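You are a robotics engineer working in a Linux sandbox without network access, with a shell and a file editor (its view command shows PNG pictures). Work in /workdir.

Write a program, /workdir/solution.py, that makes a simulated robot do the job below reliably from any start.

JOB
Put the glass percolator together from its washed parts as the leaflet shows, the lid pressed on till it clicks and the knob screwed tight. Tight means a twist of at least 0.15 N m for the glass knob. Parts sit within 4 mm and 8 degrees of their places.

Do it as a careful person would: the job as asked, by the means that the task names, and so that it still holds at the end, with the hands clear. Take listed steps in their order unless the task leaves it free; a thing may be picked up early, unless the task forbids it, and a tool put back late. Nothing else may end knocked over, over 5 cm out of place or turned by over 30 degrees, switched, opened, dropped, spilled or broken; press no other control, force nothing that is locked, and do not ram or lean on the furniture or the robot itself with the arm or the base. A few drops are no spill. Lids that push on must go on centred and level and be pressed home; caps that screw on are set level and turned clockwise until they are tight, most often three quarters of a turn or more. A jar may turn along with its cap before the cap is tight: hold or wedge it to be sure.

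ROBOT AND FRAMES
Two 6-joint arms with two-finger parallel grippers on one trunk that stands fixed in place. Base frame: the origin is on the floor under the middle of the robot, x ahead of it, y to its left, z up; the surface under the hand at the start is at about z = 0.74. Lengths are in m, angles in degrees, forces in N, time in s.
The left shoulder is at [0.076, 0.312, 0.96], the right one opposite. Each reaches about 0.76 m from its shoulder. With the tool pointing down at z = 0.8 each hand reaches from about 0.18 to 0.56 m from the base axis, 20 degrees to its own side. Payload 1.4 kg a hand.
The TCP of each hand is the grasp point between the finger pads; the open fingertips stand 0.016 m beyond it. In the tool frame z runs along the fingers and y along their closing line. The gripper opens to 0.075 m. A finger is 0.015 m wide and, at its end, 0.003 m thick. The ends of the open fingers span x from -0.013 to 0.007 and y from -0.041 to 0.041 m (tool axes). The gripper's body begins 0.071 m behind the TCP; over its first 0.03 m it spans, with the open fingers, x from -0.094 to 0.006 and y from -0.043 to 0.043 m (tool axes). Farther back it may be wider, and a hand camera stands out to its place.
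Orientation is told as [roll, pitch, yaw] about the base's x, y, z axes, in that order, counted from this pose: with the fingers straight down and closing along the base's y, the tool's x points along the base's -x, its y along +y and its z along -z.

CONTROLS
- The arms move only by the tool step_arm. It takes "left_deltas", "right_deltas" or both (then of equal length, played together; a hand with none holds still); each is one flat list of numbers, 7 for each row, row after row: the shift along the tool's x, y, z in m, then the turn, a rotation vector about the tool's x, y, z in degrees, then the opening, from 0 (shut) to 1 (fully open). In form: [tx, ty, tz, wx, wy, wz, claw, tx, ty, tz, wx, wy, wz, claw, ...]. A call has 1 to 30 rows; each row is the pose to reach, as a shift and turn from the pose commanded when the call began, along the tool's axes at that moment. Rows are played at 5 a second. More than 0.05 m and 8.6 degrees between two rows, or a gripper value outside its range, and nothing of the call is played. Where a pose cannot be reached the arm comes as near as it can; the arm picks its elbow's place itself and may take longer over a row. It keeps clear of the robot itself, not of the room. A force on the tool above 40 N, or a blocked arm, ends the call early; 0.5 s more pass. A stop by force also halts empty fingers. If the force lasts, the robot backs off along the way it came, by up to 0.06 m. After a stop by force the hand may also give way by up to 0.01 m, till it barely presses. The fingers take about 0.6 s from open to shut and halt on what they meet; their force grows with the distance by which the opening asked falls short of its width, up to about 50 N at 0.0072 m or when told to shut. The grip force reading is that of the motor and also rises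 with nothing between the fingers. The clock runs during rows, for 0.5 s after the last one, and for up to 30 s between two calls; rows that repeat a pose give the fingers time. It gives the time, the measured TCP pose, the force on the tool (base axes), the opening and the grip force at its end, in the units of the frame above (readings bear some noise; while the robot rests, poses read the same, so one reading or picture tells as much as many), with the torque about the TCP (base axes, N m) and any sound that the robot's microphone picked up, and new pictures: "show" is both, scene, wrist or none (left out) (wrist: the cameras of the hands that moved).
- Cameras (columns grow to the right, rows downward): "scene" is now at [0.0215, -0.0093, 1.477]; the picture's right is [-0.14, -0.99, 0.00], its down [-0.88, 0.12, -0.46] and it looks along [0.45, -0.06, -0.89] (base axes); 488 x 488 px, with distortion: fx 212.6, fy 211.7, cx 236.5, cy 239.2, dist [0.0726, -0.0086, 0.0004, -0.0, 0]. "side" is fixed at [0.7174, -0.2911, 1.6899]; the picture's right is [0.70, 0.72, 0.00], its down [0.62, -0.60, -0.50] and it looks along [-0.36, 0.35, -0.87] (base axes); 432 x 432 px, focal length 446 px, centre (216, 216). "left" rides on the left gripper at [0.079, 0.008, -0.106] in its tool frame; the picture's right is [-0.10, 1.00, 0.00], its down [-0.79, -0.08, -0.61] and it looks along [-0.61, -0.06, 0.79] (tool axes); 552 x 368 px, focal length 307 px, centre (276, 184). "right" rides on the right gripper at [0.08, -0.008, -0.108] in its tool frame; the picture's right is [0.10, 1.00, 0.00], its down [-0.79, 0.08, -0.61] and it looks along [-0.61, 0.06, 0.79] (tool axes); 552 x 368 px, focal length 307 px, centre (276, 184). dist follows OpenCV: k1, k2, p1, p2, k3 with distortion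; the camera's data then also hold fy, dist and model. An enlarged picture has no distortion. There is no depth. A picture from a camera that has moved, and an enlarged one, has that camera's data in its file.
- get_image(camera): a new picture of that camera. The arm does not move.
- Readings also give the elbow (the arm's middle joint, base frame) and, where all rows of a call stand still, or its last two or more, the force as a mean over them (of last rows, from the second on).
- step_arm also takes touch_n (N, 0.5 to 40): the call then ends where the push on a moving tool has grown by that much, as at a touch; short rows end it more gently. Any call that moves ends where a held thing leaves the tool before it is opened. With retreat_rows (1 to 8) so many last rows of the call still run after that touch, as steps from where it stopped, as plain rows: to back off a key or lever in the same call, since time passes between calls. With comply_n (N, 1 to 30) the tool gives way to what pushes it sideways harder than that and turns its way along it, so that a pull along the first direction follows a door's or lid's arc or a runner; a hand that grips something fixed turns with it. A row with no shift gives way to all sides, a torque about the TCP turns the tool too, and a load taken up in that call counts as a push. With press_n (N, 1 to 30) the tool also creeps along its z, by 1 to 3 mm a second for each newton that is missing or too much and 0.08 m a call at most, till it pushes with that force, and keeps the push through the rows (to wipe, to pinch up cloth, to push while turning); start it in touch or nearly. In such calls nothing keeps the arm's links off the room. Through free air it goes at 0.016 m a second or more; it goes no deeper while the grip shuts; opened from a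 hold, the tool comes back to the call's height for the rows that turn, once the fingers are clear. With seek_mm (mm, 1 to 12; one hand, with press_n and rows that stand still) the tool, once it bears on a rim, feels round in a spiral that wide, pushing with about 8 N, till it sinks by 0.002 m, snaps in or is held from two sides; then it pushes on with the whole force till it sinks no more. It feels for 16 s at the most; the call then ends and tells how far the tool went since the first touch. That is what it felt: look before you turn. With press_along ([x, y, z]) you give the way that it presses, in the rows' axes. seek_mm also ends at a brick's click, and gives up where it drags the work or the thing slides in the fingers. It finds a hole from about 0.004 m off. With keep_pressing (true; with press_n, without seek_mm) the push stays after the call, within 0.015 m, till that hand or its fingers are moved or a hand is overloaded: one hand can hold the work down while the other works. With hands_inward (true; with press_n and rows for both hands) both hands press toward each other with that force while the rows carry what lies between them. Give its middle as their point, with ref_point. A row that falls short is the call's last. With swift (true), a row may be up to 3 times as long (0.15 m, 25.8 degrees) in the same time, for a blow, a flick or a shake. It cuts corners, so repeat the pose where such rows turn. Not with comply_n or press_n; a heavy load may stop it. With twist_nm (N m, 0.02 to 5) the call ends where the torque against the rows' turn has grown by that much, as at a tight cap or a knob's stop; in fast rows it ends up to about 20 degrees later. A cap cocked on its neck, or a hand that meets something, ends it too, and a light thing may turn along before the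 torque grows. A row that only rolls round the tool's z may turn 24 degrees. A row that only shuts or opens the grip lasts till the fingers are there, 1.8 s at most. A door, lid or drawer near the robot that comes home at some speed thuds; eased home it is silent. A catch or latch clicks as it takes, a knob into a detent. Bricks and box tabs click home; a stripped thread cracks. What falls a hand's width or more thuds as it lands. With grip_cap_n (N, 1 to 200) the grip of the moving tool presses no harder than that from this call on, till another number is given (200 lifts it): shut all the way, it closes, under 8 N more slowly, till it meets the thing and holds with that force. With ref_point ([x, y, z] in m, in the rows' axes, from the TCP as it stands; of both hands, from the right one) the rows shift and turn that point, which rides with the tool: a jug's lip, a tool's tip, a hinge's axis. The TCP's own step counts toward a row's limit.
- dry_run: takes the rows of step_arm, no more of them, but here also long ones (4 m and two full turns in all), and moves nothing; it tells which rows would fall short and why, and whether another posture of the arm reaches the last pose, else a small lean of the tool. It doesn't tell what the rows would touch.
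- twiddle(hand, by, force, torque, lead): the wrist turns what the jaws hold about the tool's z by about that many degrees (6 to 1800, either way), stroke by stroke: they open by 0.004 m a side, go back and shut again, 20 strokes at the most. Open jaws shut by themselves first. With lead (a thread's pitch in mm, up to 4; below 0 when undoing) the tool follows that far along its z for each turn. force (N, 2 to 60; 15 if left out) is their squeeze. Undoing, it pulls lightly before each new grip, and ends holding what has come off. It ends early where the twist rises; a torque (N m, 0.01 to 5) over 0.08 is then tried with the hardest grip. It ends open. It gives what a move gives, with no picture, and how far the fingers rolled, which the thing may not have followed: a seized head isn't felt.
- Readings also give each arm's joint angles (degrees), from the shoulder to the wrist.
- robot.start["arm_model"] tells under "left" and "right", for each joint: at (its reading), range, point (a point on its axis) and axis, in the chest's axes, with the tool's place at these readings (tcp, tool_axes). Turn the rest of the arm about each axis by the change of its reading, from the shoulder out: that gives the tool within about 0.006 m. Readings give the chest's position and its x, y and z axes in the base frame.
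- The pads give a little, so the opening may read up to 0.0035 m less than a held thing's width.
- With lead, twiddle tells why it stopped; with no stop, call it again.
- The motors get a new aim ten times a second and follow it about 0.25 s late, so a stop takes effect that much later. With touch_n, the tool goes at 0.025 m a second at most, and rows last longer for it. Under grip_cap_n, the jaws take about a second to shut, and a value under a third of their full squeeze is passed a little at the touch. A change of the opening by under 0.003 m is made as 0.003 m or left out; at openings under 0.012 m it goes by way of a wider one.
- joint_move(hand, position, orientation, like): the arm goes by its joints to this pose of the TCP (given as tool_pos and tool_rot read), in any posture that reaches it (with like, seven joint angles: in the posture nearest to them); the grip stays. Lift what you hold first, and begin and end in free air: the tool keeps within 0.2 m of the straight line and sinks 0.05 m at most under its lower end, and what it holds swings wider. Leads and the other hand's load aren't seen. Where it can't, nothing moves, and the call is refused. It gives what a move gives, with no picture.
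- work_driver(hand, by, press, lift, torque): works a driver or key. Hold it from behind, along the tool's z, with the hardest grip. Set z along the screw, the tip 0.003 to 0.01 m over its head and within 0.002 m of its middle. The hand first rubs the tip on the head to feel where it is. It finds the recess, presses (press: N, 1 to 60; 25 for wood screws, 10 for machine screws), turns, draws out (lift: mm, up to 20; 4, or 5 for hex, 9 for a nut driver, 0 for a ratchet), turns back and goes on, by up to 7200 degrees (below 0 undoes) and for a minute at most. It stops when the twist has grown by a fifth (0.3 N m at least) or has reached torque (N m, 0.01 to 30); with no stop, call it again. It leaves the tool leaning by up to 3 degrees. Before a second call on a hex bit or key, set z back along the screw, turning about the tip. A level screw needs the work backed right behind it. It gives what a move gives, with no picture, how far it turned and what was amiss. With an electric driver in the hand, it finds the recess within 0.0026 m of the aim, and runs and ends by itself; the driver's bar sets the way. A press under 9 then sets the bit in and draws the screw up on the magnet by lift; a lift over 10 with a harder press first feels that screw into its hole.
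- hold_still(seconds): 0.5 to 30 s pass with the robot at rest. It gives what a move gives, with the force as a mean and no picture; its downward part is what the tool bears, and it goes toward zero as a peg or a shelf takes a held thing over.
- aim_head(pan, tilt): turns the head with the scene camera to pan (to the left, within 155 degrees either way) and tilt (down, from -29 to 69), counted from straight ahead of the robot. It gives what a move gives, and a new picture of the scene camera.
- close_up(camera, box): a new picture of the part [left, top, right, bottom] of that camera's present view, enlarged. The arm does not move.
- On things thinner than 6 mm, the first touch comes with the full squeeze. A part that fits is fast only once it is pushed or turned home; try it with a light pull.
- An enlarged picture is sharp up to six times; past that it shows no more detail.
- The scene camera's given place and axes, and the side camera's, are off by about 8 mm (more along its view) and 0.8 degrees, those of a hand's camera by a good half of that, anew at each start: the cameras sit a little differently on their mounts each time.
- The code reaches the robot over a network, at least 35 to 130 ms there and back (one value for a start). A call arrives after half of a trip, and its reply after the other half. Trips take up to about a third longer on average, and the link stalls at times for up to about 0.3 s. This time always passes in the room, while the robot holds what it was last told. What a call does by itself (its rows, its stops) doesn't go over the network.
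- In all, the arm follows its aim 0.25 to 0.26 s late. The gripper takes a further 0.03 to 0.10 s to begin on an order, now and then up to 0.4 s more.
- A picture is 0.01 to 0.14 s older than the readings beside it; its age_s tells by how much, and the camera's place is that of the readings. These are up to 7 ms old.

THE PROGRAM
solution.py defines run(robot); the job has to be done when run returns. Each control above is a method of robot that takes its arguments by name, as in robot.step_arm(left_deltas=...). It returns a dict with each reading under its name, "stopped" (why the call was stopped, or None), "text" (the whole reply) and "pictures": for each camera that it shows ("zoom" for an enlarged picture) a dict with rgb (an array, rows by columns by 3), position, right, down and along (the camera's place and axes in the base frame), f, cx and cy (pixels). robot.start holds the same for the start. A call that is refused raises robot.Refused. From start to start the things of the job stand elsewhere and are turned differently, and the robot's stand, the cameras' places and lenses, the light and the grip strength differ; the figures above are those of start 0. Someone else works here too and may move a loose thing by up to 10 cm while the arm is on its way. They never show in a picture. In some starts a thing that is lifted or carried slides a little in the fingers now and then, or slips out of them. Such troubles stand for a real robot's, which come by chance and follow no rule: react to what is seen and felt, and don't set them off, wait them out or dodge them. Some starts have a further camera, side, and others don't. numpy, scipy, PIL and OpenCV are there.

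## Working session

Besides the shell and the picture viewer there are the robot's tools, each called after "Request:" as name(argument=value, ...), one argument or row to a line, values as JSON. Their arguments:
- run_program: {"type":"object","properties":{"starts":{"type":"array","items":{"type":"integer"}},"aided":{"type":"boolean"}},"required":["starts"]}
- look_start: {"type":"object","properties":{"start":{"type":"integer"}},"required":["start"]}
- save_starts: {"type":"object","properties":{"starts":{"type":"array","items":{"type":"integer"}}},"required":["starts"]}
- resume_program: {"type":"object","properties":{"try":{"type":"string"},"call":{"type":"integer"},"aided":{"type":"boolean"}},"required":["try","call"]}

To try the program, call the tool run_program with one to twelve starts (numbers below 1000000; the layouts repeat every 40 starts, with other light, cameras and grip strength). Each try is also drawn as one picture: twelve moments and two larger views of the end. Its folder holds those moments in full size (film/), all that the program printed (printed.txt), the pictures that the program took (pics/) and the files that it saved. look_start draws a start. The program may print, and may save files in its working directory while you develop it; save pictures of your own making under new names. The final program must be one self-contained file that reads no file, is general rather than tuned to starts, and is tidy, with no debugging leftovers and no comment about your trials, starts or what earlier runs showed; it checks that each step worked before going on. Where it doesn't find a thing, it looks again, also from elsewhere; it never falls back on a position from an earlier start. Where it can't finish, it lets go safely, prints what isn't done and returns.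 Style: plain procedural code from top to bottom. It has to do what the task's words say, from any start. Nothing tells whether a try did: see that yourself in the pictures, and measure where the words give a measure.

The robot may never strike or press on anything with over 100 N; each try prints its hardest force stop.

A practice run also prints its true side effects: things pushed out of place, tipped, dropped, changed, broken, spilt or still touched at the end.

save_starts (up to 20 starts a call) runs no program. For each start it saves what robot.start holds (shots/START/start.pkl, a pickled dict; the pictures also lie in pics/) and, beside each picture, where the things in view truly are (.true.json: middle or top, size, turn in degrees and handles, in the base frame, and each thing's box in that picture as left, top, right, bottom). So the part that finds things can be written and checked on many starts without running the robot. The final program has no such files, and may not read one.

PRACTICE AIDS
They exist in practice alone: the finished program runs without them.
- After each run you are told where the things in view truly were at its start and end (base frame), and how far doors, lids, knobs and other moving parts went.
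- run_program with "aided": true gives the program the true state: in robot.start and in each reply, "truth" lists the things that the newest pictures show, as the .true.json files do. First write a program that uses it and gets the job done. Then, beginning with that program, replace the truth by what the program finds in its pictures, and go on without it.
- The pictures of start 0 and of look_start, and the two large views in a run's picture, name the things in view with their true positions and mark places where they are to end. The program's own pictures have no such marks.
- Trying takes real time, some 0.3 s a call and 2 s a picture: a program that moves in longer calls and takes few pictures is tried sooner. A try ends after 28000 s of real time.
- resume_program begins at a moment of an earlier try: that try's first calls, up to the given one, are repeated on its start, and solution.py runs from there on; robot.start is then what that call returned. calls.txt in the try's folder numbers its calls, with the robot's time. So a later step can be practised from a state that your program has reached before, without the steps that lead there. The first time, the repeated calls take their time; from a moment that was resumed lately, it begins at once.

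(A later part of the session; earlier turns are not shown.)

```bash
cd /workdir; cat src/d_vision.py src/e_eye.py
```

```text
# ---------------------------------------------------------------- edge models in pictures

def prepare(shot, camera=None):
    """A picture with its gradients. The camera's frame is the picture's own unless one is given."""
    rgb = shot["rgb"].astype(np.float32)
    red, green, blue = np.moveaxis(rgb, 2, 0)
    lab = cv2.GaussianBlur(np.dstack([rgb.mean(2), (red - blue) * 0.6, (red + blue - 2 * green) * 0.35]), (0, 0), 0.8)
    gx, gy = cv2.Sobel(lab, -1, 1, 0, scale=0.125), cv2.Sobel(lab, -1, 0, 1, scale=0.125)
    return {"rgb": shot["rgb"], "lab": lab, "gx": gx, "gy": gy, "free": np.ones(lab.shape[:2], bool),
            "grain": float(np.median(np.sqrt((gx[::3, ::3] ** 2 + gy[::3, ::3] ** 2).sum(2)))),
            "camera": camera_of(shot) if camera is None else camera,
            "f": shot["f"], "centre": np.array([shot["cx"], shot["cy"]]) - 0.5}


def camera_of(shot):
    return frame(Rotation.from_matrix(np.c_[shot["right"], shot["down"], shot["along"]]).as_matrix(), shot["position"])


def project(pic, points):
    x = (points - pic["camera"][:3, 3]) @ pic["camera"][:3, :3]
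    return pic["centre"] + pic["f"] * x[..., :2] / np.maximum(x[..., 2:], 1e-3), x[..., 2]


def ray(pic, uv):
    x = (np.asarray(uv, float) - pic["centre"]) / pic["f"]
    return np.concatenate([x, np.ones_like(x[..., :1])], -1) @ pic["camera"][:3, :3].T


def onto_plane(pic, uv, z):
    eye, way = pic["camera"][:3, 3], ray(pic, uv)
    return eye + way * (z - eye[2]) / np.minimum(way[..., 2:], -1e-3)


def edge_offsets(pic, uv, normal, reach):
    """For each point the offset along its normal to the best edge nearby, and that edge's strength (0 to 1)."""
    s = np.arange(-np.ceil(reach) - 1, np.ceil(reach) + 1.01, 0.5 if reach < 8 else 1.0)
    tangent = np.c_[-normal[:, 1], normal[:, 0]]
    across, sideways = 0, 0
    for shift in (-1.5, 0, 1.5):
        xy = ((uv + shift * tangent)[:, None] + s[:, None] * normal[:, None]).astype(np.float32)
        gx, gy = (cv2.remap(pic[k], xy, None, cv2.INTER_LINEAR) for k in ("gx", "gy"))
        across = across + (gx * normal[:, :1, None] + gy * normal[:, 1:, None]) / 3
        sideways = sideways + (gx * tangent[:, :1, None] + gy * tangent[:, 1:, None]) / 3
    g = np.linalg.norm(across, axis=2)
    clean = np.maximum(g ** 2 - 6 * (sideways ** 2).sum(2), 0)
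    strength = (clean / (g ** 2 + (1.5 * pic["grain"] + 0.8) ** 2))[:, 1:-1]
    peak = (g[:, 1:-1] >= g[:, :-2]) & (g[:, 1:-1] > g[:, 2:])
    merit = peak * strength * g[:, 1:-1] ** 0.3 * np.exp(-(s[1:-1] / reach) ** 2 * 1.5)
    k, i = merit.argmax(1), np.arange(len(uv))
    a, b, c = g[i, k], g[i, k + 1], g[i, k + 2]
    fine = np.clip(0.5 * (a - c) / np.minimum(a - 2 * b + c, -1e-6), -0.5, 0.5)
    return s[k + 1] + fine * (s[1] - s[0]), np.where(merit[i, k] > 0, strength[i, k], 0)


NEAR, FAR = 1, -1


def circle(r, z, half=0, bulge=0.0):
    """A round edge, or its near or far half. With a bulge it is the outline of a rounded edge of that radius
    round this circle: the outer outline, or below zero the inner one."""
    a = np.linspace(0, 2 * np.pi, 8 * int(4.5 + r / 5), endpoint=False)
    return np.column_stack(np.broadcast_arrays(r * np.cos(a), r * np.sin(a), z, -np.sin(a), np.cos(a), 0, bulge, half))


def flanks(r, low, high):
    """The two outlines of a cylinder."""
    z = np.linspace(low, high, 7 + 2 * int((high - low) / 8))[1:-1]
    return np.vstack([np.column_stack(np.broadcast_arrays(0, 0, z, 0, 0, 1, side, 0)) for side in (r, -r)])


def wire(points, radius):
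    """The two outlines of a bent wire."""
    along = unit(np.gradient(points, axis=0))
    return np.vstack([np.column_stack([points, along, np.full(len(points), side), np.zeros(len(points))])
                      for side in (radius, -radius)])


def coil(r, turns, heights, radius):
    t = np.linspace(turns[0], turns[-1], 180)
    return wire(np.c_[r * np.cos(2 * np.pi * t), r * np.sin(2 * np.pi * t), np.interp(t, turns, heights)], radius)


def model(profile, *edges):
    """Edges, and the profile (r, z, r, z, ...) of a solid of revolution just inside them that hides what is behind."""
    e = np.vstack(edges)
    return {"at": e[:, :3] / 1000, "along": e[:, 3:6], "bulge": e[:, 6] / 1000, "half": e[:, 7],
            "profile": np.reshape(profile, (-1, 2)) / 1000}


MODELS = {
    POT: model([45.6, 106, 45.6, 116], circle(44.61, 132), circle(41.89, 131.2), circle(45.83, 117.9, NEAR),
               circle(45.83, 104.6, NEAR), circle(44.11, 117.7, FAR), circle(44.11, 103.7, FAR), flanks(44.96, 8, 100)),
    STEM: model([0, 0.3, 27.5, 0.3, 27.5, 3.6, 7, 13, 3.6, 13, 3.6, 55.6, 7.2, 55.6, 7.2, 57, 3.6, 57, 3.6, 140.2, 2, 141.9, 0, 141.9],
                circle(27.9, 3.9, FAR), circle(27.9, 4.25, NEAR), flanks(3.88, 16, 54), flanks(3.88, 60, 139),
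                circle(3.88, 140.45), circle(2.19, 142.1), circle(7.52, 57.3)),
    SPRING: model([], coil(5.82, [0, 0.72, 5.3, 6.02], [0.8, 0.85, 17.35, 17.4], 0.63)),
    COLLAR: model([4.8, 0.3, 9.3, 0.3, 9.3, 8.6, 5.6, 8.6, 4.8, 0.3], circle(8.86, 8.11, FAR, 1.02), circle(8.86, 1.02, NEAR, 1.02),
                  flanks(9.88, 1, 8), circle(5.43, 9.1, NEAR), circle(4.58, 7.98, FAR), circle(9.9, 8.4, NEAR)),
    BASKET: model([5, 0.3, 29, 0.3, 29.5, 2, 29.5, 35.6, 28.2, 35.6, 28.2, 2, 5.9, 2, 5.9, 35.5, 5, 35.5, 5, 0.3],
                  circle(29.93, 35.9), circle(27.86, 35.9), circle(28.55, 1.38, NEAR, 1.38), flanks(29.93, 2, 34),
                  circle(6.18, 35.85), circle(4.52, 35.85), flanks(6.18, 10, 34)),
    FILTER: model([7.5, 0.3, 26, 0.3, 26, 1.2, 10, 1.2, 10, 18.6, 7.5, 18.6, 7.5, 0.3],
                  circle(26.4, 1.57, FAR), circle(26.4, 1.39, NEAR), circle(9.65, 18.6, FAR, 0.71), flanks(10.36, 3, 19),
                  circle(7.03, 19.72, NEAR), circle(7.1, 19.52, FAR), circle(10.36, 1.84, NEAR)),
    PLATE: model([5, 0.3, 29, 0.3, 29, 1.5, 8.4, 1.5, 8.4, 13.5, 7.5, 14.5, 5, 14.5, 5, 0.3],
                 circle(29.47, 1.83), circle(6.87, 13.5, FAR, 1.96), flanks(8.83, 3, 14), circle(4.55, 14.9),
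                 circle(8.17, 15, NEAR), circle(8.83, 1.83, NEAR)),
    LID: model([40, 0.3, 40, 7.3, 45.5, 7.3, 45.5, 9.6, 19, 17.9, 13.7, 17.9, 13.7, 31.5, 12.2, 31.5, 12.2, 15],
               circle(45.86, 9.87), circle(45.86, 7.02, NEAR), circle(14, 31.86), circle(11.85, 31.86),
               flanks(14, 20, 31), circle(14, 18.17, NEAR)),
    RING: model([16.1, 0.6, 19.4, 0.6, 19.4, 2.7, 16.1, 2.7, 16.1, 0.6], circle(19.05, 2.49, FAR, 0.85),
                circle(19.05, 0.85, NEAR, 0.85), circle(16.36, 2.54, NEAR, -0.8), circle(16.36, 0.8, FAR, -0.8)),
    KNOB: model([0, 0.3, 18.6, 0.3, 18.6, 17.4, 16.8, 22.7, 10, 27.6, 0, 27.6], circle(19.02, 17.62), circle(17.07, 22.98),
                circle(9.97, 28.03), circle(18.72, 0.3, NEAR, 0.3), flanks(19.02, 1, 17)),
}


def behind_solid(profile, points, eye):
    """Which points a solid of revolution hides from the eye (all in the solid's frame)."""
    way = unit(eye - points)
    rise = np.where(np.abs(way[:, 2:]) < 1e-4, 1e-4, way[:, 2:])
    r0, z0 = profile[:-1].T
    dr, dz = np.diff(profile, axis=0).T
    t0, dt = (z0 - points[:, 2:]) / rise, dz / rise
    ax, ay = points[:, :1] + way[:, :1] * t0, points[:, 1:2] + way[:, 1:2] * t0
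    bx, by = way[:, :1] * dt, way[:, 1:2] * dt
    a, b, c = bx * bx + by * by - dr * dr, ax * bx + ay * by - r0 * dr, ax * ax + ay * ay - r0 * r0
    root = b * b - a * c
    out = np.zeros(len(points), bool)
    for sign in (-1, 1):
        s = (-b + sign * np.sqrt(np.maximum(root, 0))) / np.where(a == 0, 1e-18, a)
        out |= ((root > 1e-9 * b * b) & (s >= 0) & (s <= 1) & (t0 + s * dt > 0.0005)).any(1)
    return out


def behind_hull(planes, points, eye, margin=0.0004):
    """Which points a convex body, given by its planes, hides from the eye."""
    here, there = points @ planes[:, :3].T + planes[:, 3] - margin, planes[:, :3] @ eye + planes[:, 3] - margin
    cut = here / np.where(here == there, 1e-12, here - there)
    enter = np.where(here > 0, np.where(there > 0, np.inf, cut), 0).max(1)
    return enter < np.where((there > 0) & (here <= 0), cut, 1).min(1)


def outline(m, pose, pic):
    """The model's edge points in the base frame, their pixels, their normals there, and which can be seen."""
    camera = pic["camera"][:3, 3]
    eye = (camera - pose[:3, 3]) @ pose[:3, :3]
    t, bulge = m["along"], m["bulge"][:, None]
    v = eye - m["at"]
    v = v - t * (v * t).sum(1, keepdims=True)
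    lean = np.minimum(np.abs(bulge) / np.linalg.norm(v, axis=1, keepdims=True), 1)
    local = m["at"] + bulge * np.sqrt(1 - lean ** 2) * np.cross(t, unit(v)) + np.abs(bulge) * lean * unit(v)
    points = carry(pose, local)
    uv, depth = project(pic, points)
    d = unit(project(pic, points + 1e-5 * t @ pose[:3, :3].T)[0] - uv + 1e-12)
    seen = (depth > 0.02) & (m["half"] * ((eye - m["at"]) * m["at"])[:, :2].sum(1) >= 0)
    seen &= ~behind_solid(m["profile"], local, eye)
    if not len(m["profile"]):
        # A bare wire: its nearer runs hide the farther ones.
        spine, near = project(pic, carry(pose, m["at"][:len(uv) // 2]))
        width = 1.25 * m["bulge"][0] * pic["f"] / near
        seen &= ~((((uv[:, None] - spine) ** 2).sum(2) < width ** 2) & (near < depth[:, None] - 0.0008)).any(1)
    return points, uv, np.c_[d[:, 1], -d[:, 0]], seen


def in_view(pic, points, uv):
    """Which points lie in the picture and behind nothing that is known to be in the way."""
    camera = pic["camera"][:3, 3]
    seen = (uv > 2).all(1) & (uv < np.array(pic["free"].shape[::-1]) - 3).all(1)
    for planes in pic.get("hulls", ()):
        seen &= ~behind_hull(planes, points, camera)
    for profile, pose in pic.get("solids", ()):
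        back = np.linalg.inv(pose)
        seen &= ~behind_solid(profile, carry(back, points), carry(back, camera))
    return seen


def fit(m, pose, pics, slack=(0.02, 0.02, 0.02, 6, 6, 0.01), prior=None, reaches=(6, 5, 4, 3, 2.5, 2, 2)):
    """Pull the model's pose onto the edges in the pictures. Slack is how far it may stray from the prior along the
    base's axes and about its own. Gives the pose, the share of its edges that was found, and the covariance."""
    prior = pose if prior is None else prior
    stiff = np.diag(1 / np.square(np.r_[slack[:3], np.radians(slack[3:])]))
    stiff[3:, 3:] = prior[:3, :3] @ stiff[3:, 3:] @ prior[:3, :3].T
    score, info = 0.0, stiff
    for reach in reaches:
        rows, offsets, strengths, total = [], [], [], 0
        for pic in pics:
            points, uv, normal, seen = outline(m, pose, pic)
            total += seen.sum()
            seen &= in_view(pic, points, uv)
            if seen.sum() < 8:
                continue
            points, uv, normal = points[seen], uv[seen], normal[seen]
            offset, strength = edge_offsets(pic, uv, normal, reach)
            pull = np.c_[pic["f"] * normal, -((uv - pic["centre"]) * normal).sum(1)] @ pic["camera"][:3, :3].T
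            pull /= project(pic, points)[1][:, None]
            rows.append(np.c_[pull, np.cross(points - pose[:3, 3], pull)])
            offsets.append(offset)
            strengths.append(strength)
        if not rows:
            return pose, 0.0, np.linalg.inv(stiff)
        rows, offsets, strengths = np.vstack(rows), np.concatenate(offsets), np.concatenate(strengths)
        off = np.r_[pose[:3, 3] - prior[:3, 3], turn_of(pose[:3, :3] @ prior[:3, :3].T)]
        step = np.zeros(6)
        for width in np.geomspace(reach * 0.6, 0.45 + 0.1 * reach, 5):
            weight = 0.5 * strengths / (1 + ((offsets - rows @ step) / width) ** 2) ** 2
            info = rows.T @ (rows * weight[:, None]) + stiff
            step = np.linalg.solve(info, rows.T @ (weight * offsets) - stiff @ off)
        score = np.sum(strengths / (1 + (offsets - rows @ step) ** 4)) / max(len(rows), 0.3 * total)
        pose = frame(turn(step[3:]) @ pose[:3, :3], pose[:3, 3] + step[:3])
    return pose, score, np.linalg.inv(info)


def polish(m, found, pics, slack, prior):
    """Fit again from poses that look much alike, to get out of a fit to the wrong one of two close edges."""
    pivot = m["at"].mean(0)
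    radius = np.linalg.norm(m["at"] - pivot, axis=1).mean()
    for _ in range(3):
        pose = found[0]
        middle = carry(pose, pivot)
        sight = middle - pics[0]["camera"][:3, 3]
        pixel = np.linalg.norm(sight) / pics[0]["f"]
        across = unit(np.cross(sight, pose[:3, 2]))
        guesses = []
        for sign in (-1, 1):
            rot = turn(across * sign * min(4 * pixel / radius, np.radians(slack[3])))
            guesses += [frame(rot @ pose[:3, :3], middle + rot @ (pose[:3, 3] - middle)),
                        shifted(pose, sight * sign * 3 * pixel / radius), shifted(pose, pose[:3, 2] * sign * 5 * pixel)]
        best = max((fit(m, guess, pics, slack, prior, (4, 3, 2, 2)) for guess in guesses), key=lambda x: x[1])
        if best[1] < found[1] + 0.02:
            break
        found = best
    return found


def edge_field(pic, blur):
    """How strong the edges are, by doubled direction, as two channels."""
    if ("field", blur) not in pic:
        gx, gy = pic["gx"], pic["gy"]
        xx, yy, xy = ((a * b).sum(2) for a, b in ((gx, gx), (gy, gy), (gx, gy)))
        field = np.dstack([xx - yy, 2 * xy]) / (xx + yy + (2 * pic["grain"] + 1) ** 2)[..., None]
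        pic["field", blur] = cv2.GaussianBlur(field * pic["free"][..., None], (0, 0), blur)
    return pic["field", blur]


def slide(m, pose, pic, window, blur=1.6, count=3):
    """Slide the model's outline over the picture by up to so many pixels: the best shifts, with their scores."""
    _, uv, normal, seen = outline(m, pose, pic)
    seen &= (uv > -window).all(1) & (uv < np.array(pic["free"].shape[::-1]) + window).all(1)
    if seen.sum() < 8:
        return []
    uv, normal = np.rint(uv[seen]).astype(int), normal[seen]
    low, high = uv.min(0), uv.max(0)
    stamp = np.zeros((high[1] - low[1] + 1, high[0] - low[0] + 1, 2), np.float32)
    np.add.at(stamp, (uv[:, 1] - low[1], uv[:, 0] - low[0]), np.c_[normal[:, 0] ** 2 - normal[:, 1] ** 2, 2 * normal.prod(1)])
    shift = np.float32([[1, 0, window - low[0]], [0, 1, window - low[1]]])
    size = stamp.shape[1] + 2 * window, stamp.shape[0] + 2 * window
    area = cv2.warpAffine(edge_field(pic, blur), shift, size, flags=cv2.INTER_NEAREST)
    match = cv2.matchTemplate(area, stamp, cv2.TM_CCORR) / len(uv)
    v, u = np.nonzero(match >= cv2.dilate(match, np.ones((7, 7))))
    return [(match[v[k], u[k]], np.array([u[k], v[k]]) - window) for k in np.argsort(-match[v, u])[:count]]


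def locate(m, poses, pic, aside=0.03, deep=0.02, tries=4, tilt=6.0, spin=0.01):
    """Search across and along the line of sight round each of the expected poses, then fit the best finds."""
    eye, found = pic["camera"][:3, 3], []
    for pose in poses:
        middle = carry(pose, m["at"].mean(0))
        z = project(pic, middle)[1]
        size = np.ptp(m["at"], axis=0).max() * pic["f"] / z
        for dz in np.linspace(-deep, deep, 1 + 2 * int(deep / z * size / 7 + 0.6)) if deep / z * size > 2.8 else [0]:
            guess = shifted(pose, (middle - eye) * dz / z)
            for score, shift in slide(m, guess, pic, int(np.clip(aside * pic["f"] / z, 2, 250))):
                found.append((score, shifted(guess, pic["camera"][:3, :2] @ shift * (z + dz) / pic["f"])))
    found.sort(key=lambda x: -x[0])
    slack = (0.01, 0.01, 0.01, tilt, tilt, spin)
    fits = [(fit(m, guess, [pic], slack), guess) for _, guess in found[:tries]]
    best, guess = max(fits, key=lambda x: x[0][1], default=((poses[0], 0.0, None), None))
    if best[1] < 0.15:
        return best
    return polish(m, best, [pic], slack, frame(swing(best[0][:3, 2], guess[:3, 2]) @ best[0][:3, :3], best[0][:3, 3]))


# One finger's corners (x, distance from its pad, z in mm): its outline as its camera sees it, and its two bodies.
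FINGER_OUTLINE = np.array([[-45.5, 1.64, -29.1], [-9.2, -0.22, 13.06], [4.39, 0.18, 15.85], [4.39, 2.85, 15.04],
                           [4.64, 7.59, -12.16], [4.88, 24.15, -52.24]])
FINGER_WAIST = [[4.6, 0.5, -12.2], [4.6, 7.6, -12.2], [-31, 0.9, -12.2], [-31, 7.6, -12.2]]
FINGER_BODIES = (FINGER_WAIST + [[4.4, 0, 15.9], [4.4, 2.9, 15.1], [-10, 0, 14], [-10, 2.9, 14]],
                 FINGER_WAIST + [[5, 3, -64], [5, 25, -52], [6, 25, -64], [-73, 2.5, -64], [-73, 25, -64]])
RAILS = [[x, y, z] for x in (-94, 7) for y in (-62, 62) for z in (-62.5, -90)]


def both_fingers(corners, gap):
    return [(np.array(corners) + [0, gap * 500, 0]) * [1, side, 1] for side in (1, -1)]


def hand_bodies(gap):
    """The corners of the convex bodies that make up the hand, in the tool's frame."""
    return [np.array(corners) / 1000 for corners in [RAILS] + [f for body in FINGER_BODIES for f in both_fingers(body, gap)]]


def hand_picture(shot, arm):
    """A hand camera's picture, with the hand's own shape and the robot's platform marked as being in the way."""
    pic = prepare(shot, tool_pose(arm) @ arm["mount"])
    bodies = [carry(tool_pose(arm), corners) for corners in hand_bodies(arm["opening"])]
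    pic["hulls"] = [ConvexHull(corners).equations for corners in bodies + [carry(arm["drift"], box_corners(PLATFORM))]]
    covered = np.zeros(pic["free"].shape, np.uint8)
    for corners in bodies:
        cv2.fillConvexPoly(covered, cv2.convexHull(np.rint(project(pic, corners)[0]).astype(np.int32)), 1)
    pic["free"] = cv2.dilate(covered, np.ones((7, 7))) == 0
    return pic


# ---------------------------------------------------------------- seeing with the hands

def snap(arm, points, margin):
    """An enlarged picture from the hand's camera that takes in these points and so much round them."""
    lens, size, tool = arm["lens"], arm["lens"]["size"], tool_pose(arm)
    uv, depth = project(dict(lens, camera=tool @ arm["mount"]), points)
    pad = margin * lens["f"] / max(depth.min(), 0.05)
    low, high = np.clip(uv.min(0) - pad, 0, size), np.clip(uv.max(0) + pad, 0, size)
    half = size * np.clip(((high - low) / size).max(), 0.17, 0.99) / 2
    middle = np.clip((low + high) / 2, half, size - half)
    reply = arm["robot"].close_up(camera=arm["hand"], box=np.r_[middle - half, middle + half].tolist())
    return hand_picture(reply["pictures"]["zoom"], arm)


def finger_model(gap):
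    edges = []
    for corners in both_fingers(FINGER_OUTLINE, gap):
        for a, b in zip(corners, corners[1:]):
            points = np.linspace(a, b, int(np.linalg.norm(b - a) ** 0.7) + 3)[1:-1]
            edges.append(np.c_[points, np.tile(np.r_[unit(b - a), 0, 0], (len(points), 1))])
    return model([0, 0, 0, 0], *edges)


def find_mount(arm):
    """Find where the camera truly sits on the hand from the outlines of the fingers. Gives how well they fit."""
    mounts = []
    for gap in (0.025, 0.06):
        set_gap(arm, gap)
        fingers, tool = finger_model(arm["opening"]), tool_pose(arm)
        pic = snap(arm, carry(tool, fingers["at"]), 0.01)
        pic["hulls"], pic["free"][:] = (), True
        pose = locate(fingers, [tool], pic, 0.012, 0.01, 8, tilt=0.4)[0]
        pose, score, _ = fit(fingers, pose, [pic], (0.004, 0.004, 0.004, 0.3, 0.3, 0.3), tool, (3, 2, 2))
        mounts.append((score, np.linalg.inv(pose) @ pic["camera"]))
    score, mount = max(mounts, key=lambda x: x[0])
    if score > 0.4:
        arm["mount"] = mount
    return score


def error_effect(arm, q, at):
    """How each of the arm's errors shifts a point that rides with the tool (mm) and tilts it (degrees)."""
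    _, axes, points = forward(arm, q)
    effect = jacobian(np.vstack([axes, np.eye(3)[:2]]), np.vstack([points, arm["base"], arm["base"]]), at)
    return np.c_[np.vstack([1000 * effect[:3], np.degrees(effect[3:5])]), np.eye(5, 3)]


def correct(arm, effect, miss, noise):
    """One step of a Kalman filter on the arm's errors. A miss that is far too large is left out."""
    spread = effect @ arm["doubt"] @ effect.T + noise
    use = np.abs(miss) < 3.5 * np.sqrt(np.diag(spread))
    use[:2] = use[:2].all()
    gain = arm["doubt"] @ effect[use].T @ np.linalg.inv(spread[use][:, use])
    arm["error"] = arm["error"] + gain @ miss[use]
    arm["doubt"] = arm["doubt"] - gain @ effect[use] @ arm["doubt"]
    rot = turn(np.radians(np.r_[arm["error"][6:8], 0]))
    arm["drift"] = frame(rot, arm["base"] - rot @ arm["base"] + arm["error"][8:] / 1000)


def ready_arm(arm):
    """What is known before the arm has seen anything: it sags, and its hand is turned more than it is shifted."""
    shot = arm["robot"].start["pictures"][arm["hand"]]
    arm["lens"] = {"f": shot["f"], "centre": np.array([shot["cx"], shot["cy"]]), "size": np.array(shot["rgb"].shape[1::-1], float)}
    arm["mount"] = np.linalg.inv(tool_pose(arm)) @ camera_of(shot)
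    arm["error"][7] = -1.0
    arm["doubt"] = np.diag(np.square([0.7, 0.3, 0.3, 2.0, 1.3, 2.0, 0.25, 0.5, 25, 25, 15]))
    at = np.r_[arm["base"][:2] * 0.7 + [0.36, 0], 0.8]
    effect = error_effect(arm, inverse(arm, frame(attitude(0, -20), at))[0], at)[:3]
    correct(arm, effect, [0, 0, -3.7] - effect @ arm["error"], np.diag(np.square([16, 16, 4])))


def unsure(arm, at):
    """How far aside from a known point of the table the hand may truly be."""
    effect = error_effect(arm, joints(arm), at)[:2]
    return 0.012 + 2.3 * np.sqrt(np.linalg.eigvalsh(effect @ arm["doubt"] @ effect.T).max()) / 1000


def learn(arm, seen, cov, known, within=3):
    """Correct the arm's errors by a thing that is known to stand upright there, within so many mm.
    Gives its pose as seen after that."""
    in_tool = np.linalg.inv(tool_pose(arm)) @ seen
    miss = np.r_[1000 * (known - seen[:3, 3]), np.degrees(np.cross(seen[:3, 2], UP)[:2])]
    scale = np.r_[1000, 1000, 1000, np.degrees([1, 1])]
    noise = 4 * cov[:5, :5] * np.outer(scale, scale) + np.diag(np.square([within, within, 0.8, 0.35, 0.35]))
    arm["doubt"] = arm["doubt"] + np.diag(np.square([0, 0, 0, 0.08, 0.08, 0.08, 0, 0, 0.4, 0.4, 0.2]))
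    correct(arm, error_effect(arm, joints(arm), seen[:3, 3]), miss, noise)
    return tool_pose(arm) @ in_tool
```

```bash
cd /workdir; cat src/f_survey.py
```

```text
# ---------------------------------------------------------------- finding the parts with the head camera

VIEW_LOW, VIEW_HIGH, VIEW_SCALE = np.array([0.10, -0.76]), np.array([0.92, 0.76]), 1300


def head_tile(robot, shot, corners):
    """An enlarged picture from the head camera that takes in these points."""
    x = project({"camera": camera_of(shot), "f": 1, "centre": 0}, corners)[0]
    k1, k2, _, _, k3 = shot.get("dist", np.zeros(5))
    r2 = (x ** 2).sum(1, keepdims=True)
    uv = x * shot["f"] * (1 + k1 * r2 + k2 * r2 ** 2 + k3 * r2 ** 3) + [shot["cx"], shot["cy"]]
    size = np.array(shot["rgb"].shape[1::-1])
    half = size * np.clip((np.ptp(uv, axis=0) / size).max() + 0.01, 0.17, 0.99) / 2
    middle = np.clip((uv.min(0) + uv.max(0)) / 2, half, size - half)
    return prepare(robot.close_up(camera="scene", box=np.r_[middle - half, middle + half].tolist())["pictures"]["zoom"])


def head_tiles(robot):
    """Enlarged pictures of the whole table."""
    shot = robot.aim_head(pan=0, tilt=60)["pictures"]["scene"]
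    xs, ys = (VIEW_LOW[0], 0.46, VIEW_HIGH[0]), np.linspace(VIEW_LOW[1], VIEW_HIGH[1], 5)
    return [head_tile(robot, shot, np.array([[x, y, TABLE] for x in xs[i:i + 2] for y in ys[j:j + 2]]))
            for i in range(2) for j in range(4)]


def from_above(tiles, table=None):
    """Join pictures that were taken from one place into one that looks straight down on the table.
    The table's extent is found in it unless that is given."""
    eye = tiles[0]["camera"][:3, 3]
    size = tuple(np.rint((VIEW_HIGH - VIEW_LOW) * VIEW_SCALE).astype(int)[::-1].tolist())
    cy, cx = (VIEW_HIGH - eye[:2]) * VIEW_SCALE + 0.5
    rays = np.c_[[0, -1 / VIEW_SCALE, 0], [-1 / VIEW_SCALE, 0, 0], np.r_[VIEW_HIGH, TABLE] - eye]
    rgb, best = np.zeros(size[::-1] + (3,), np.uint8), np.zeros(size[::-1], np.float32)
    for tile in tiles:
        warp = np.c_[tile["f"] * np.eye(3, 2), np.r_[tile["centre"], 1]] @ tile["camera"][:3, :3].T @ rays
        depth = cv2.distanceTransform(np.pad(tile["free"][1:-1, 1:-1], 1).astype(np.uint8), cv2.DIST_C, 3)
        inside = cv2.warpPerspective(depth, warp, size, flags=cv2.WARP_INVERSE_MAP)
        rgb[inside > best] = cv2.warpPerspective(tile["rgb"], warp, size, flags=cv2.WARP_INVERSE_MAP | cv2.INTER_CUBIC)[inside > best]
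        best = np.maximum(best, inside)
    pic = prepare({"rgb": rgb, "position": eye, "right": [0, -1, 0], "down": [-1, 0, 0], "along": -UP,
                   "f": VIEW_SCALE * (eye[2] - TABLE), "cx": cx, "cy": cy})
    pic["free"] = cv2.erode((best > 0).astype(np.uint8), disc(0.003)) > 0
    pic["grain"] = float(np.median(np.hypot(pic["gx"][::3, ::3], pic["gy"][::3, ::3])[pic["free"][::3, ::3]].sum(1))) * 0.7
    see_table(pic)
    if table is not None:
        pic["table"] = table & pic["free"]
    return pic


def disc(radius):
    return cv2.getStructuringElement(cv2.MORPH_ELLIPSE, (2 * int(radius * VIEW_SCALE) + 1,) * 2)


def blobs(mask, least):
    """The connected patches of a mask that are larger than so many square metres, the largest first."""
    _, labels, stats, _ = cv2.connectedComponentsWithStats(mask.astype(np.uint8))
    return [labels == k for k in 1 + np.argsort(-stats[1:, 4]) if stats[k, 4] > least * VIEW_SCALE ** 2]


def pixels(mask):
    return np.argwhere(mask)[:, ::-1].astype(np.int32)


def value_at(image, pic, points):
    uv = np.clip(np.rint(project(pic, points)[0]).astype(int), 0, np.array(image.shape[1::-1]) - 1)
    return image[uv[..., 1], uv[..., 0]]


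def see_table(pic):
    """Mark in the picture what has the table's colour, how much warmer in colour the rest is, how full of edges it is,
    and the table's extent."""
    pic["busy"] = np.minimum(np.hypot(pic["gx"][..., 0], pic["gy"][..., 0]) / (0.04 * pic["lab"][..., 0] + 3 * pic["grain"]), 1)
    lab = cv2.GaussianBlur(pic["lab"], (0, 0), 1.0)
    hue = lab[..., 1:] / (lab[..., :1] + 8)
    middle = np.array([[x, y, TABLE] for x in np.linspace(0.2, 0.6, 20) for y in np.linspace(-0.45, 0.45, 20)])
    samples = value_at(hue, pic, middle)[value_at(pic["free"], pic, middle)]
    alike = (np.linalg.norm(samples[:, None] - samples, axis=2) < 0.04) * np.linalg.norm(samples, axis=1)
    own = np.median(samples[alike[alike.sum(1).argmax()] > 0], axis=0)
    pic["warm"] = hue[..., 0] - own[0]
    pic["bare"] = pic["free"] & (np.linalg.norm(hue - own, axis=2) < max(0.45 * np.linalg.norm(own), 0.04))
    bare = cv2.morphologyEx(pic["bare"].astype(np.uint8), cv2.MORPH_OPEN, disc(0.006))
    patches = blobs(bare, 0.004)
    hull = cv2.convexHull(pixels(patches[0])[::7]) if patches else np.zeros((3, 2), np.int32)
    pic["table"] = cv2.fillConvexPoly(np.zeros_like(bare), hull, 1) > 0


def standing_things(pic):
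    """Boxes for the leaflet and other large things at the back, from the line where each meets the table."""
    other = cv2.morphologyEx((pic["table"] & ~pic["bare"]).astype(np.uint8), cv2.MORPH_CLOSE, disc(0.004))
    boxes, eye = [], pic["camera"][:3, 3] * [1, 1, 0]
    border = cv2.erode(pic["table"].astype(np.uint8), disc(0.005), borderValue=0) == 0
    for blob in blobs(cv2.morphologyEx(other, cv2.MORPH_OPEN, disc(0.036)), 0.004):
        points = onto_plane(pic, pixels(blob)[::5], TABLE)
        island = blob.sum() < 0.011 * VIEW_SCALE ** 2 and not (blob & border).any()
        if island or np.hypot(*points[:, :2].T).max() < 0.78:
            continue
        bearing, distance = np.rint(2 * heading(points - eye)), np.hypot(*(points - eye)[:, :2].T)
        foot = np.array([points[bearing == b][distance[bearing == b].argmin()] for b in np.unique(bearing)])
        backs = level(heading(foot.mean(0)) + np.arange(-50, 50.1, 0.5))
        depth = backs @ foot.T
        votes = (np.abs(depth[..., None] - depth[:, None]) < 0.003).sum(2)
        k, i = np.unravel_index(votes.argmax(), votes.shape)
        along = np.cross(UP, backs[k])
        span = foot[np.abs(depth[k] - depth[k, i]) < 0.04] @ along
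        lean = turn(along * np.radians(18 if np.ptp(span) > 0.25 else 0))
        pose = frame(lean @ np.c_[backs[k], along, UP], backs[k] * depth[k, i] + UP * TABLE)
        boxes.append((pose, np.array([0, span.min() - 0.015, -0.02]), np.array([0.15, span.max() + 0.015, 0.29])))
        pic["table"] &= cv2.dilate(blob.astype(np.uint8), disc(0.008)) == 0
    return boxes


def find_board(pic):
    """The wooden board's pose, or None. A part of it may be hidden under the robot."""
    wood = cv2.morphologyEx(((pic["warm"] > 0.27) & pic["table"]).astype(np.uint8), cv2.MORPH_OPEN, disc(0.003))
    votes = (wood - 1.0 * pic["bare"])[::3, ::3].astype(np.float32)
    across = np.arange(-42, 43) * 3 / VIEW_SCALE
    offsets = np.dstack(np.broadcast_arrays(-across[:, None], -across, 0))
    best = 0.0015 * (VIEW_SCALE / 3) ** 2, None
    for yaw in np.arange(0, 180, 3.0):
        shape = (np.abs(offsets @ level(yaw)) < 0.087) & (np.abs(offsets @ level(yaw + 90)) < 0.033)
        _, score, _, uv = cv2.minMaxLoc(cv2.filter2D(votes, -1, shape.astype(np.float32), borderType=cv2.BORDER_CONSTANT))
        if score > best[0]:
            best = score, frame(turn(UP * np.radians(yaw)), onto_plane(pic, np.array(uv) * 3, TABLE + 0.011) - UP * 0.011)
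    return best[1]


def rests_on(world, name, at):
    """The height of what a part at this point stands on: the table, the board, or the board's blocks for the ring."""
    if world["board"] is None or name == POT:
        return TABLE
    x, y, _ = np.abs(carry(np.linalg.inv(world["board"]), at))
    if name == RING and np.hypot(x - BLOCKS, y) < 0.014:
        return TABLE + 0.020
    return TABLE + 0.012 * (x < 0.085 and y < 0.032)


def candidates(world, pic, name):
    """Places in the picture where the upright part's edges fit, each with its score. A closed pot is found by its lid."""
    closed = name == POT and LID in world["stack"]
    m, lift, found = MODELS[LID if closed else name], UP * (PLACE[LID][2] if closed else 0.015 * (name == RING)), []
    step = 0.07 if SIZE[name][1] > 0.1 else 0.13
    for x in np.arange(VIEW_LOW[0] + step / 2, VIEW_HIGH[0] - 0.06, step):
        for y in np.arange(VIEW_LOW[1] + step / 2, VIEW_HIGH[1], step):
            middle = np.array([x, y, TABLE])
            if value_at(pic["table"], pic, middle + step / 2 * level(np.arange(0, 360, 45))).any():
                scale = project(pic, middle + lift + UP * m["at"][:, 2].mean())[1] / pic["f"]
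                for score, shift in slide(m, upright(middle + lift), pic, int(step / 2 / scale) + 3, 1.3):
                    found.append((score, middle + pic["camera"][:3, :2] @ shift * scale))
    out = []
    for _, at in sorted(found, key=lambda x: -x[0]):
        on_table = value_at(pic["table"], pic, np.array([at, at - level(0) * (SIZE[name][0] + 0.015)])).any()
        if len(out) < 8 and on_table and all(np.linalg.norm(at - other) > 0.004 for _, other in out):
            pose, score, _ = fit(m, upright(at + lift), [pic], (0.01, 0.01, 0.008, 0.7, 0.7, 0.01), reaches=(4, 3, 2, 2))
            middle = m["at"][:, 2].mean() * UP
            uv, height = project(pic, carry(pose, middle))[0], middle[2] + lift[2] * closed
            ground = rests_on(world, name, onto_plane(pic, uv, TABLE + 0.01 + height))
            out.append((score, onto_plane(pic, uv, ground + height) - UP * height))
    return out


HANDLE = np.array([[52, 111], [62, 112], [72, 108], [79, 98], [82, 85], [82, 70], [81, 55]]) / 1000
SPOUT = np.array([[-48, 105], [-56, 118], [-64, 132]]) / 1000


def with_handle(pic, at):
    """The pot's pose, with x toward its black handle."""
    yaws = np.arange(0, 360, 3.0)
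    points = at + level(yaws)[:, None] * HANDLE[:, :1] + UP * HANDLE[:, 1:]
    light = value_at(cv2.blur(pic["lab"][..., 0], (7, 7)), pic, points).mean(1)
    return frame(turn(UP * np.radians(yaws[light.argmin()])), at)


def covered(pic, name, pose):
    """How much the part covers each pixel of the picture: fully, or a little where it is the pot's glass."""
    mask = np.zeros(pic["free"].shape, np.float32)
    edge = np.rint(outline(MODELS[name], pose, pic)[1]).astype(np.int32)
    height = MODELS[name]["at"][:, 2]
    if name == POT:
        base = project(pic, pose[:3, 3] + 0.046 * level(np.arange(0, 360, 20)))[0].astype(np.int32)
        cv2.fillConvexPoly(mask, cv2.convexHull(np.vstack([edge, base])), 0.25)
        lines = [project(pic, carry(pose, np.insert(path, 1, 0, axis=1)))[0].astype(np.int32) for path in (HANDLE, SPOUT)]
        cv2.polylines(mask, lines, False, 1, 40)
        cv2.polylines(mask, [cv2.convexHull(edge[height > 0.13])], True, 1, 10)
        return mask
    for piece in (edge[height < 0.02], edge[height > 0.015]) if name == STEM else (edge,):
        cv2.fillConvexPoly(mask, cv2.convexHull(piece), 1)
    return cv2.dilate(mask, disc(0.0016))


def spring_pixels(pic, taken):
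    """The spring is too fine to be found by its edges from afar: it is a small spot that is steel grey and full of edges."""
    left = (taken < 1) & pic["table"]
    steel = ~pic["bare"] & (pic["warm"] > 0) & (pic["warm"] < 0.32)
    small, large = disc(0.0055), disc(0.0165)
    kernel = np.pad(small / small.sum(), (len(large) - len(small)) // 2) - 0.6 * large / large.sum()
    cues = [np.maximum(cv2.filter2D((left * cue).astype(np.float32), -1, kernel), 0) for cue in (steel, pic["busy"])]
    score = np.sqrt(cues[0] * cues[1]) * (1 - taken) * cv2.erode(pic["table"].astype(np.uint8), disc(0.008))
    v, u = np.nonzero((score >= cv2.dilate(score, disc(0.012))) & (score > 0.4))
    return np.c_[u, v][np.argsort(-score[v, u])]


def ring_pixels(pic, taken):
    """The ring is the only red thing on the table."""
    red = (pic["lab"][..., 2] > 0.2 * pic["lab"][..., 0] + 2) & ~pic["bare"] & pic["table"] & (taken == 0)
    patches = [pixels(blob) for blob in blobs(cv2.morphologyEx(red.astype(np.uint8), cv2.MORPH_CLOSE, disc(0.005)), 0.0001)]
    return [(uv.min(0) + uv.max(0)) / 2 for uv in patches if np.ptp(uv, axis=0).max() < 0.055 * VIEW_SCALE]


def island_pixels(world, pic, taken, name):
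    """Patches on the table that nothing known accounts for and that are about as large as the part."""
    wood = np.zeros(taken.shape, np.uint8)
    if world["board"] is not None:
        corners = carry(world["board"], box_corners(BOARD) * [1.05, 1.15, 1])
        cv2.fillConvexPoly(wood, cv2.convexHull(project(pic, corners)[0].astype(np.int32)), 1)
    odd = ((pic["busy"] > 0.9) | ~pic["bare"] & (wood == 0)) & (cv2.dilate(taken, disc(0.003)) == 0)
    odd = cv2.morphologyEx(cv2.morphologyEx(odd.astype(np.uint8), cv2.MORPH_CLOSE, disc(0.002)), cv2.MORPH_OPEN, disc(0.004))
    area, found = np.pi * SIZE[name][0] ** 2, []
    for blob in blobs(odd, 0.3 * area):
        if pic["table"][blob].mean() > 0.95 and blob.sum() < 4 * area * VIEW_SCALE ** 2:
            depth = cv2.distanceTransform(blob.astype(np.uint8), cv2.DIST_L2, 3)
            found.append((abs(np.log(blob.sum() / area / VIEW_SCALE ** 2)), pixels(depth > 0.7 * depth.max()).mean(0)))
    return [uv for _, uv in sorted(found, key=lambda x: x[0])]


def odd_spots(world, pic, taken, name):
    """Places where the part may be, although its edges have not been made out there; the likeliest first."""
    uv = {SPRING: spring_pixels, RING: ring_pixels}[name](pic, taken) if name in (SPRING, RING) else island_pixels(world, pic, taken, name)
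    spots = onto_plane(pic, np.reshape(uv, (-1, 2)), TABLE + (0.012 if name == RING else min(SIZE[name][1] / 2, 0.018)))
    return [np.r_[at[:2], rests_on(world, name, at)] for at in spots if misses(world, name, at) == 0 and at[0] < 0.76]


def misses(world, name, at):
    """How often a hand has looked for the part there in vain."""
    return sum(part == name and np.hypot(*(at - spot)[:2]) < 0.02 for part, spot in world["not at"])


SEEN = {POT: 0.35, STEM: 0.36, COLLAR: 0.52, BASKET: 0.5, FILTER: 0.55, PLATE: 0.5, LID: 0.37, RING: 0.5, KNOB: 0.3}


def find_parts(world, pic, names):
    """Give each of these parts the best place in the picture that no surer part has taken.
    Also gives how much of each pixel is accounted for by them."""
    places = [(score / SEEN[name], name, upright(at)) for name in names if name != SPRING
              for score, at in candidates(world, pic, name) if misses(world, name, at) < 2]
    found, taken = {}, np.zeros(pic["free"].shape, np.float32)
    for sureness, name, pose in sorted(places, key=lambda x: -x[0] - 10 * (x[1] == POT and x[0] > 1.3)):
        if sureness < 1 or name in found:
            continue
        pose = with_handle(pic, pose[:3, 3]) if name == POT else pose
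        own = covered(pic, name, pose)
        apart = all(np.hypot(*(pose - place)[:2, 3]) > max(SIZE[name][0], SIZE[other][0]) for other, place in found.items())
        if apart and taken[own > 0].mean() < 0.7:
            found[name], taken = pose, np.maximum(taken, own)
            for part, place in world["stack"].items() if name == POT else ():
                taken = np.maximum(taken, covered(pic, part, pose @ place))
    return found, taken


def loose_parts(world):
    """The pot, and the parts that are neither in it nor in a hand."""
    held = [arm["held"] for arm in world["arms"].values()]
    return [name for name in SIZE if name not in world["stack"] and name not in held]


def map_table(world, pic):
    """Note where everything is. A part whose edges are not made out is thought to be at the likeliest odd spot."""
    world["boxes"] = standing_things(pic)
    world["board"] = find_board(pic)
    world["parts"], taken = find_parts(world, pic, loose_parts(world))
    world["table"], world["rough"] = pic["table"], set()
    for name in sorted(set(loose_parts(world)) - set(world["parts"]), key=list(SIZE).index):
        for at in odd_spots(world, pic, taken, name)[:1]:
            world["parts"][name] = upright(at)
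            world["rough"].add(name)
            taken = np.maximum(taken, covered(pic, name, upright(at)))
    grid = np.array([[x, y, TABLE] for x in np.arange(0.25, 0.6, 0.03) for y in np.arange(-0.48, 0.5, 0.03)])
    world["spots"] = grid[value_at(cv2.erode(pic["table"].astype(np.uint8), disc(0.05)), pic, grid) > 0]


def survey(world):
    """Fold the arms away and find everything on the table."""
    for arm in world["arms"].values():
        park(world, arm)
    map_table(world, from_above(head_tiles(world["robot"])))
```

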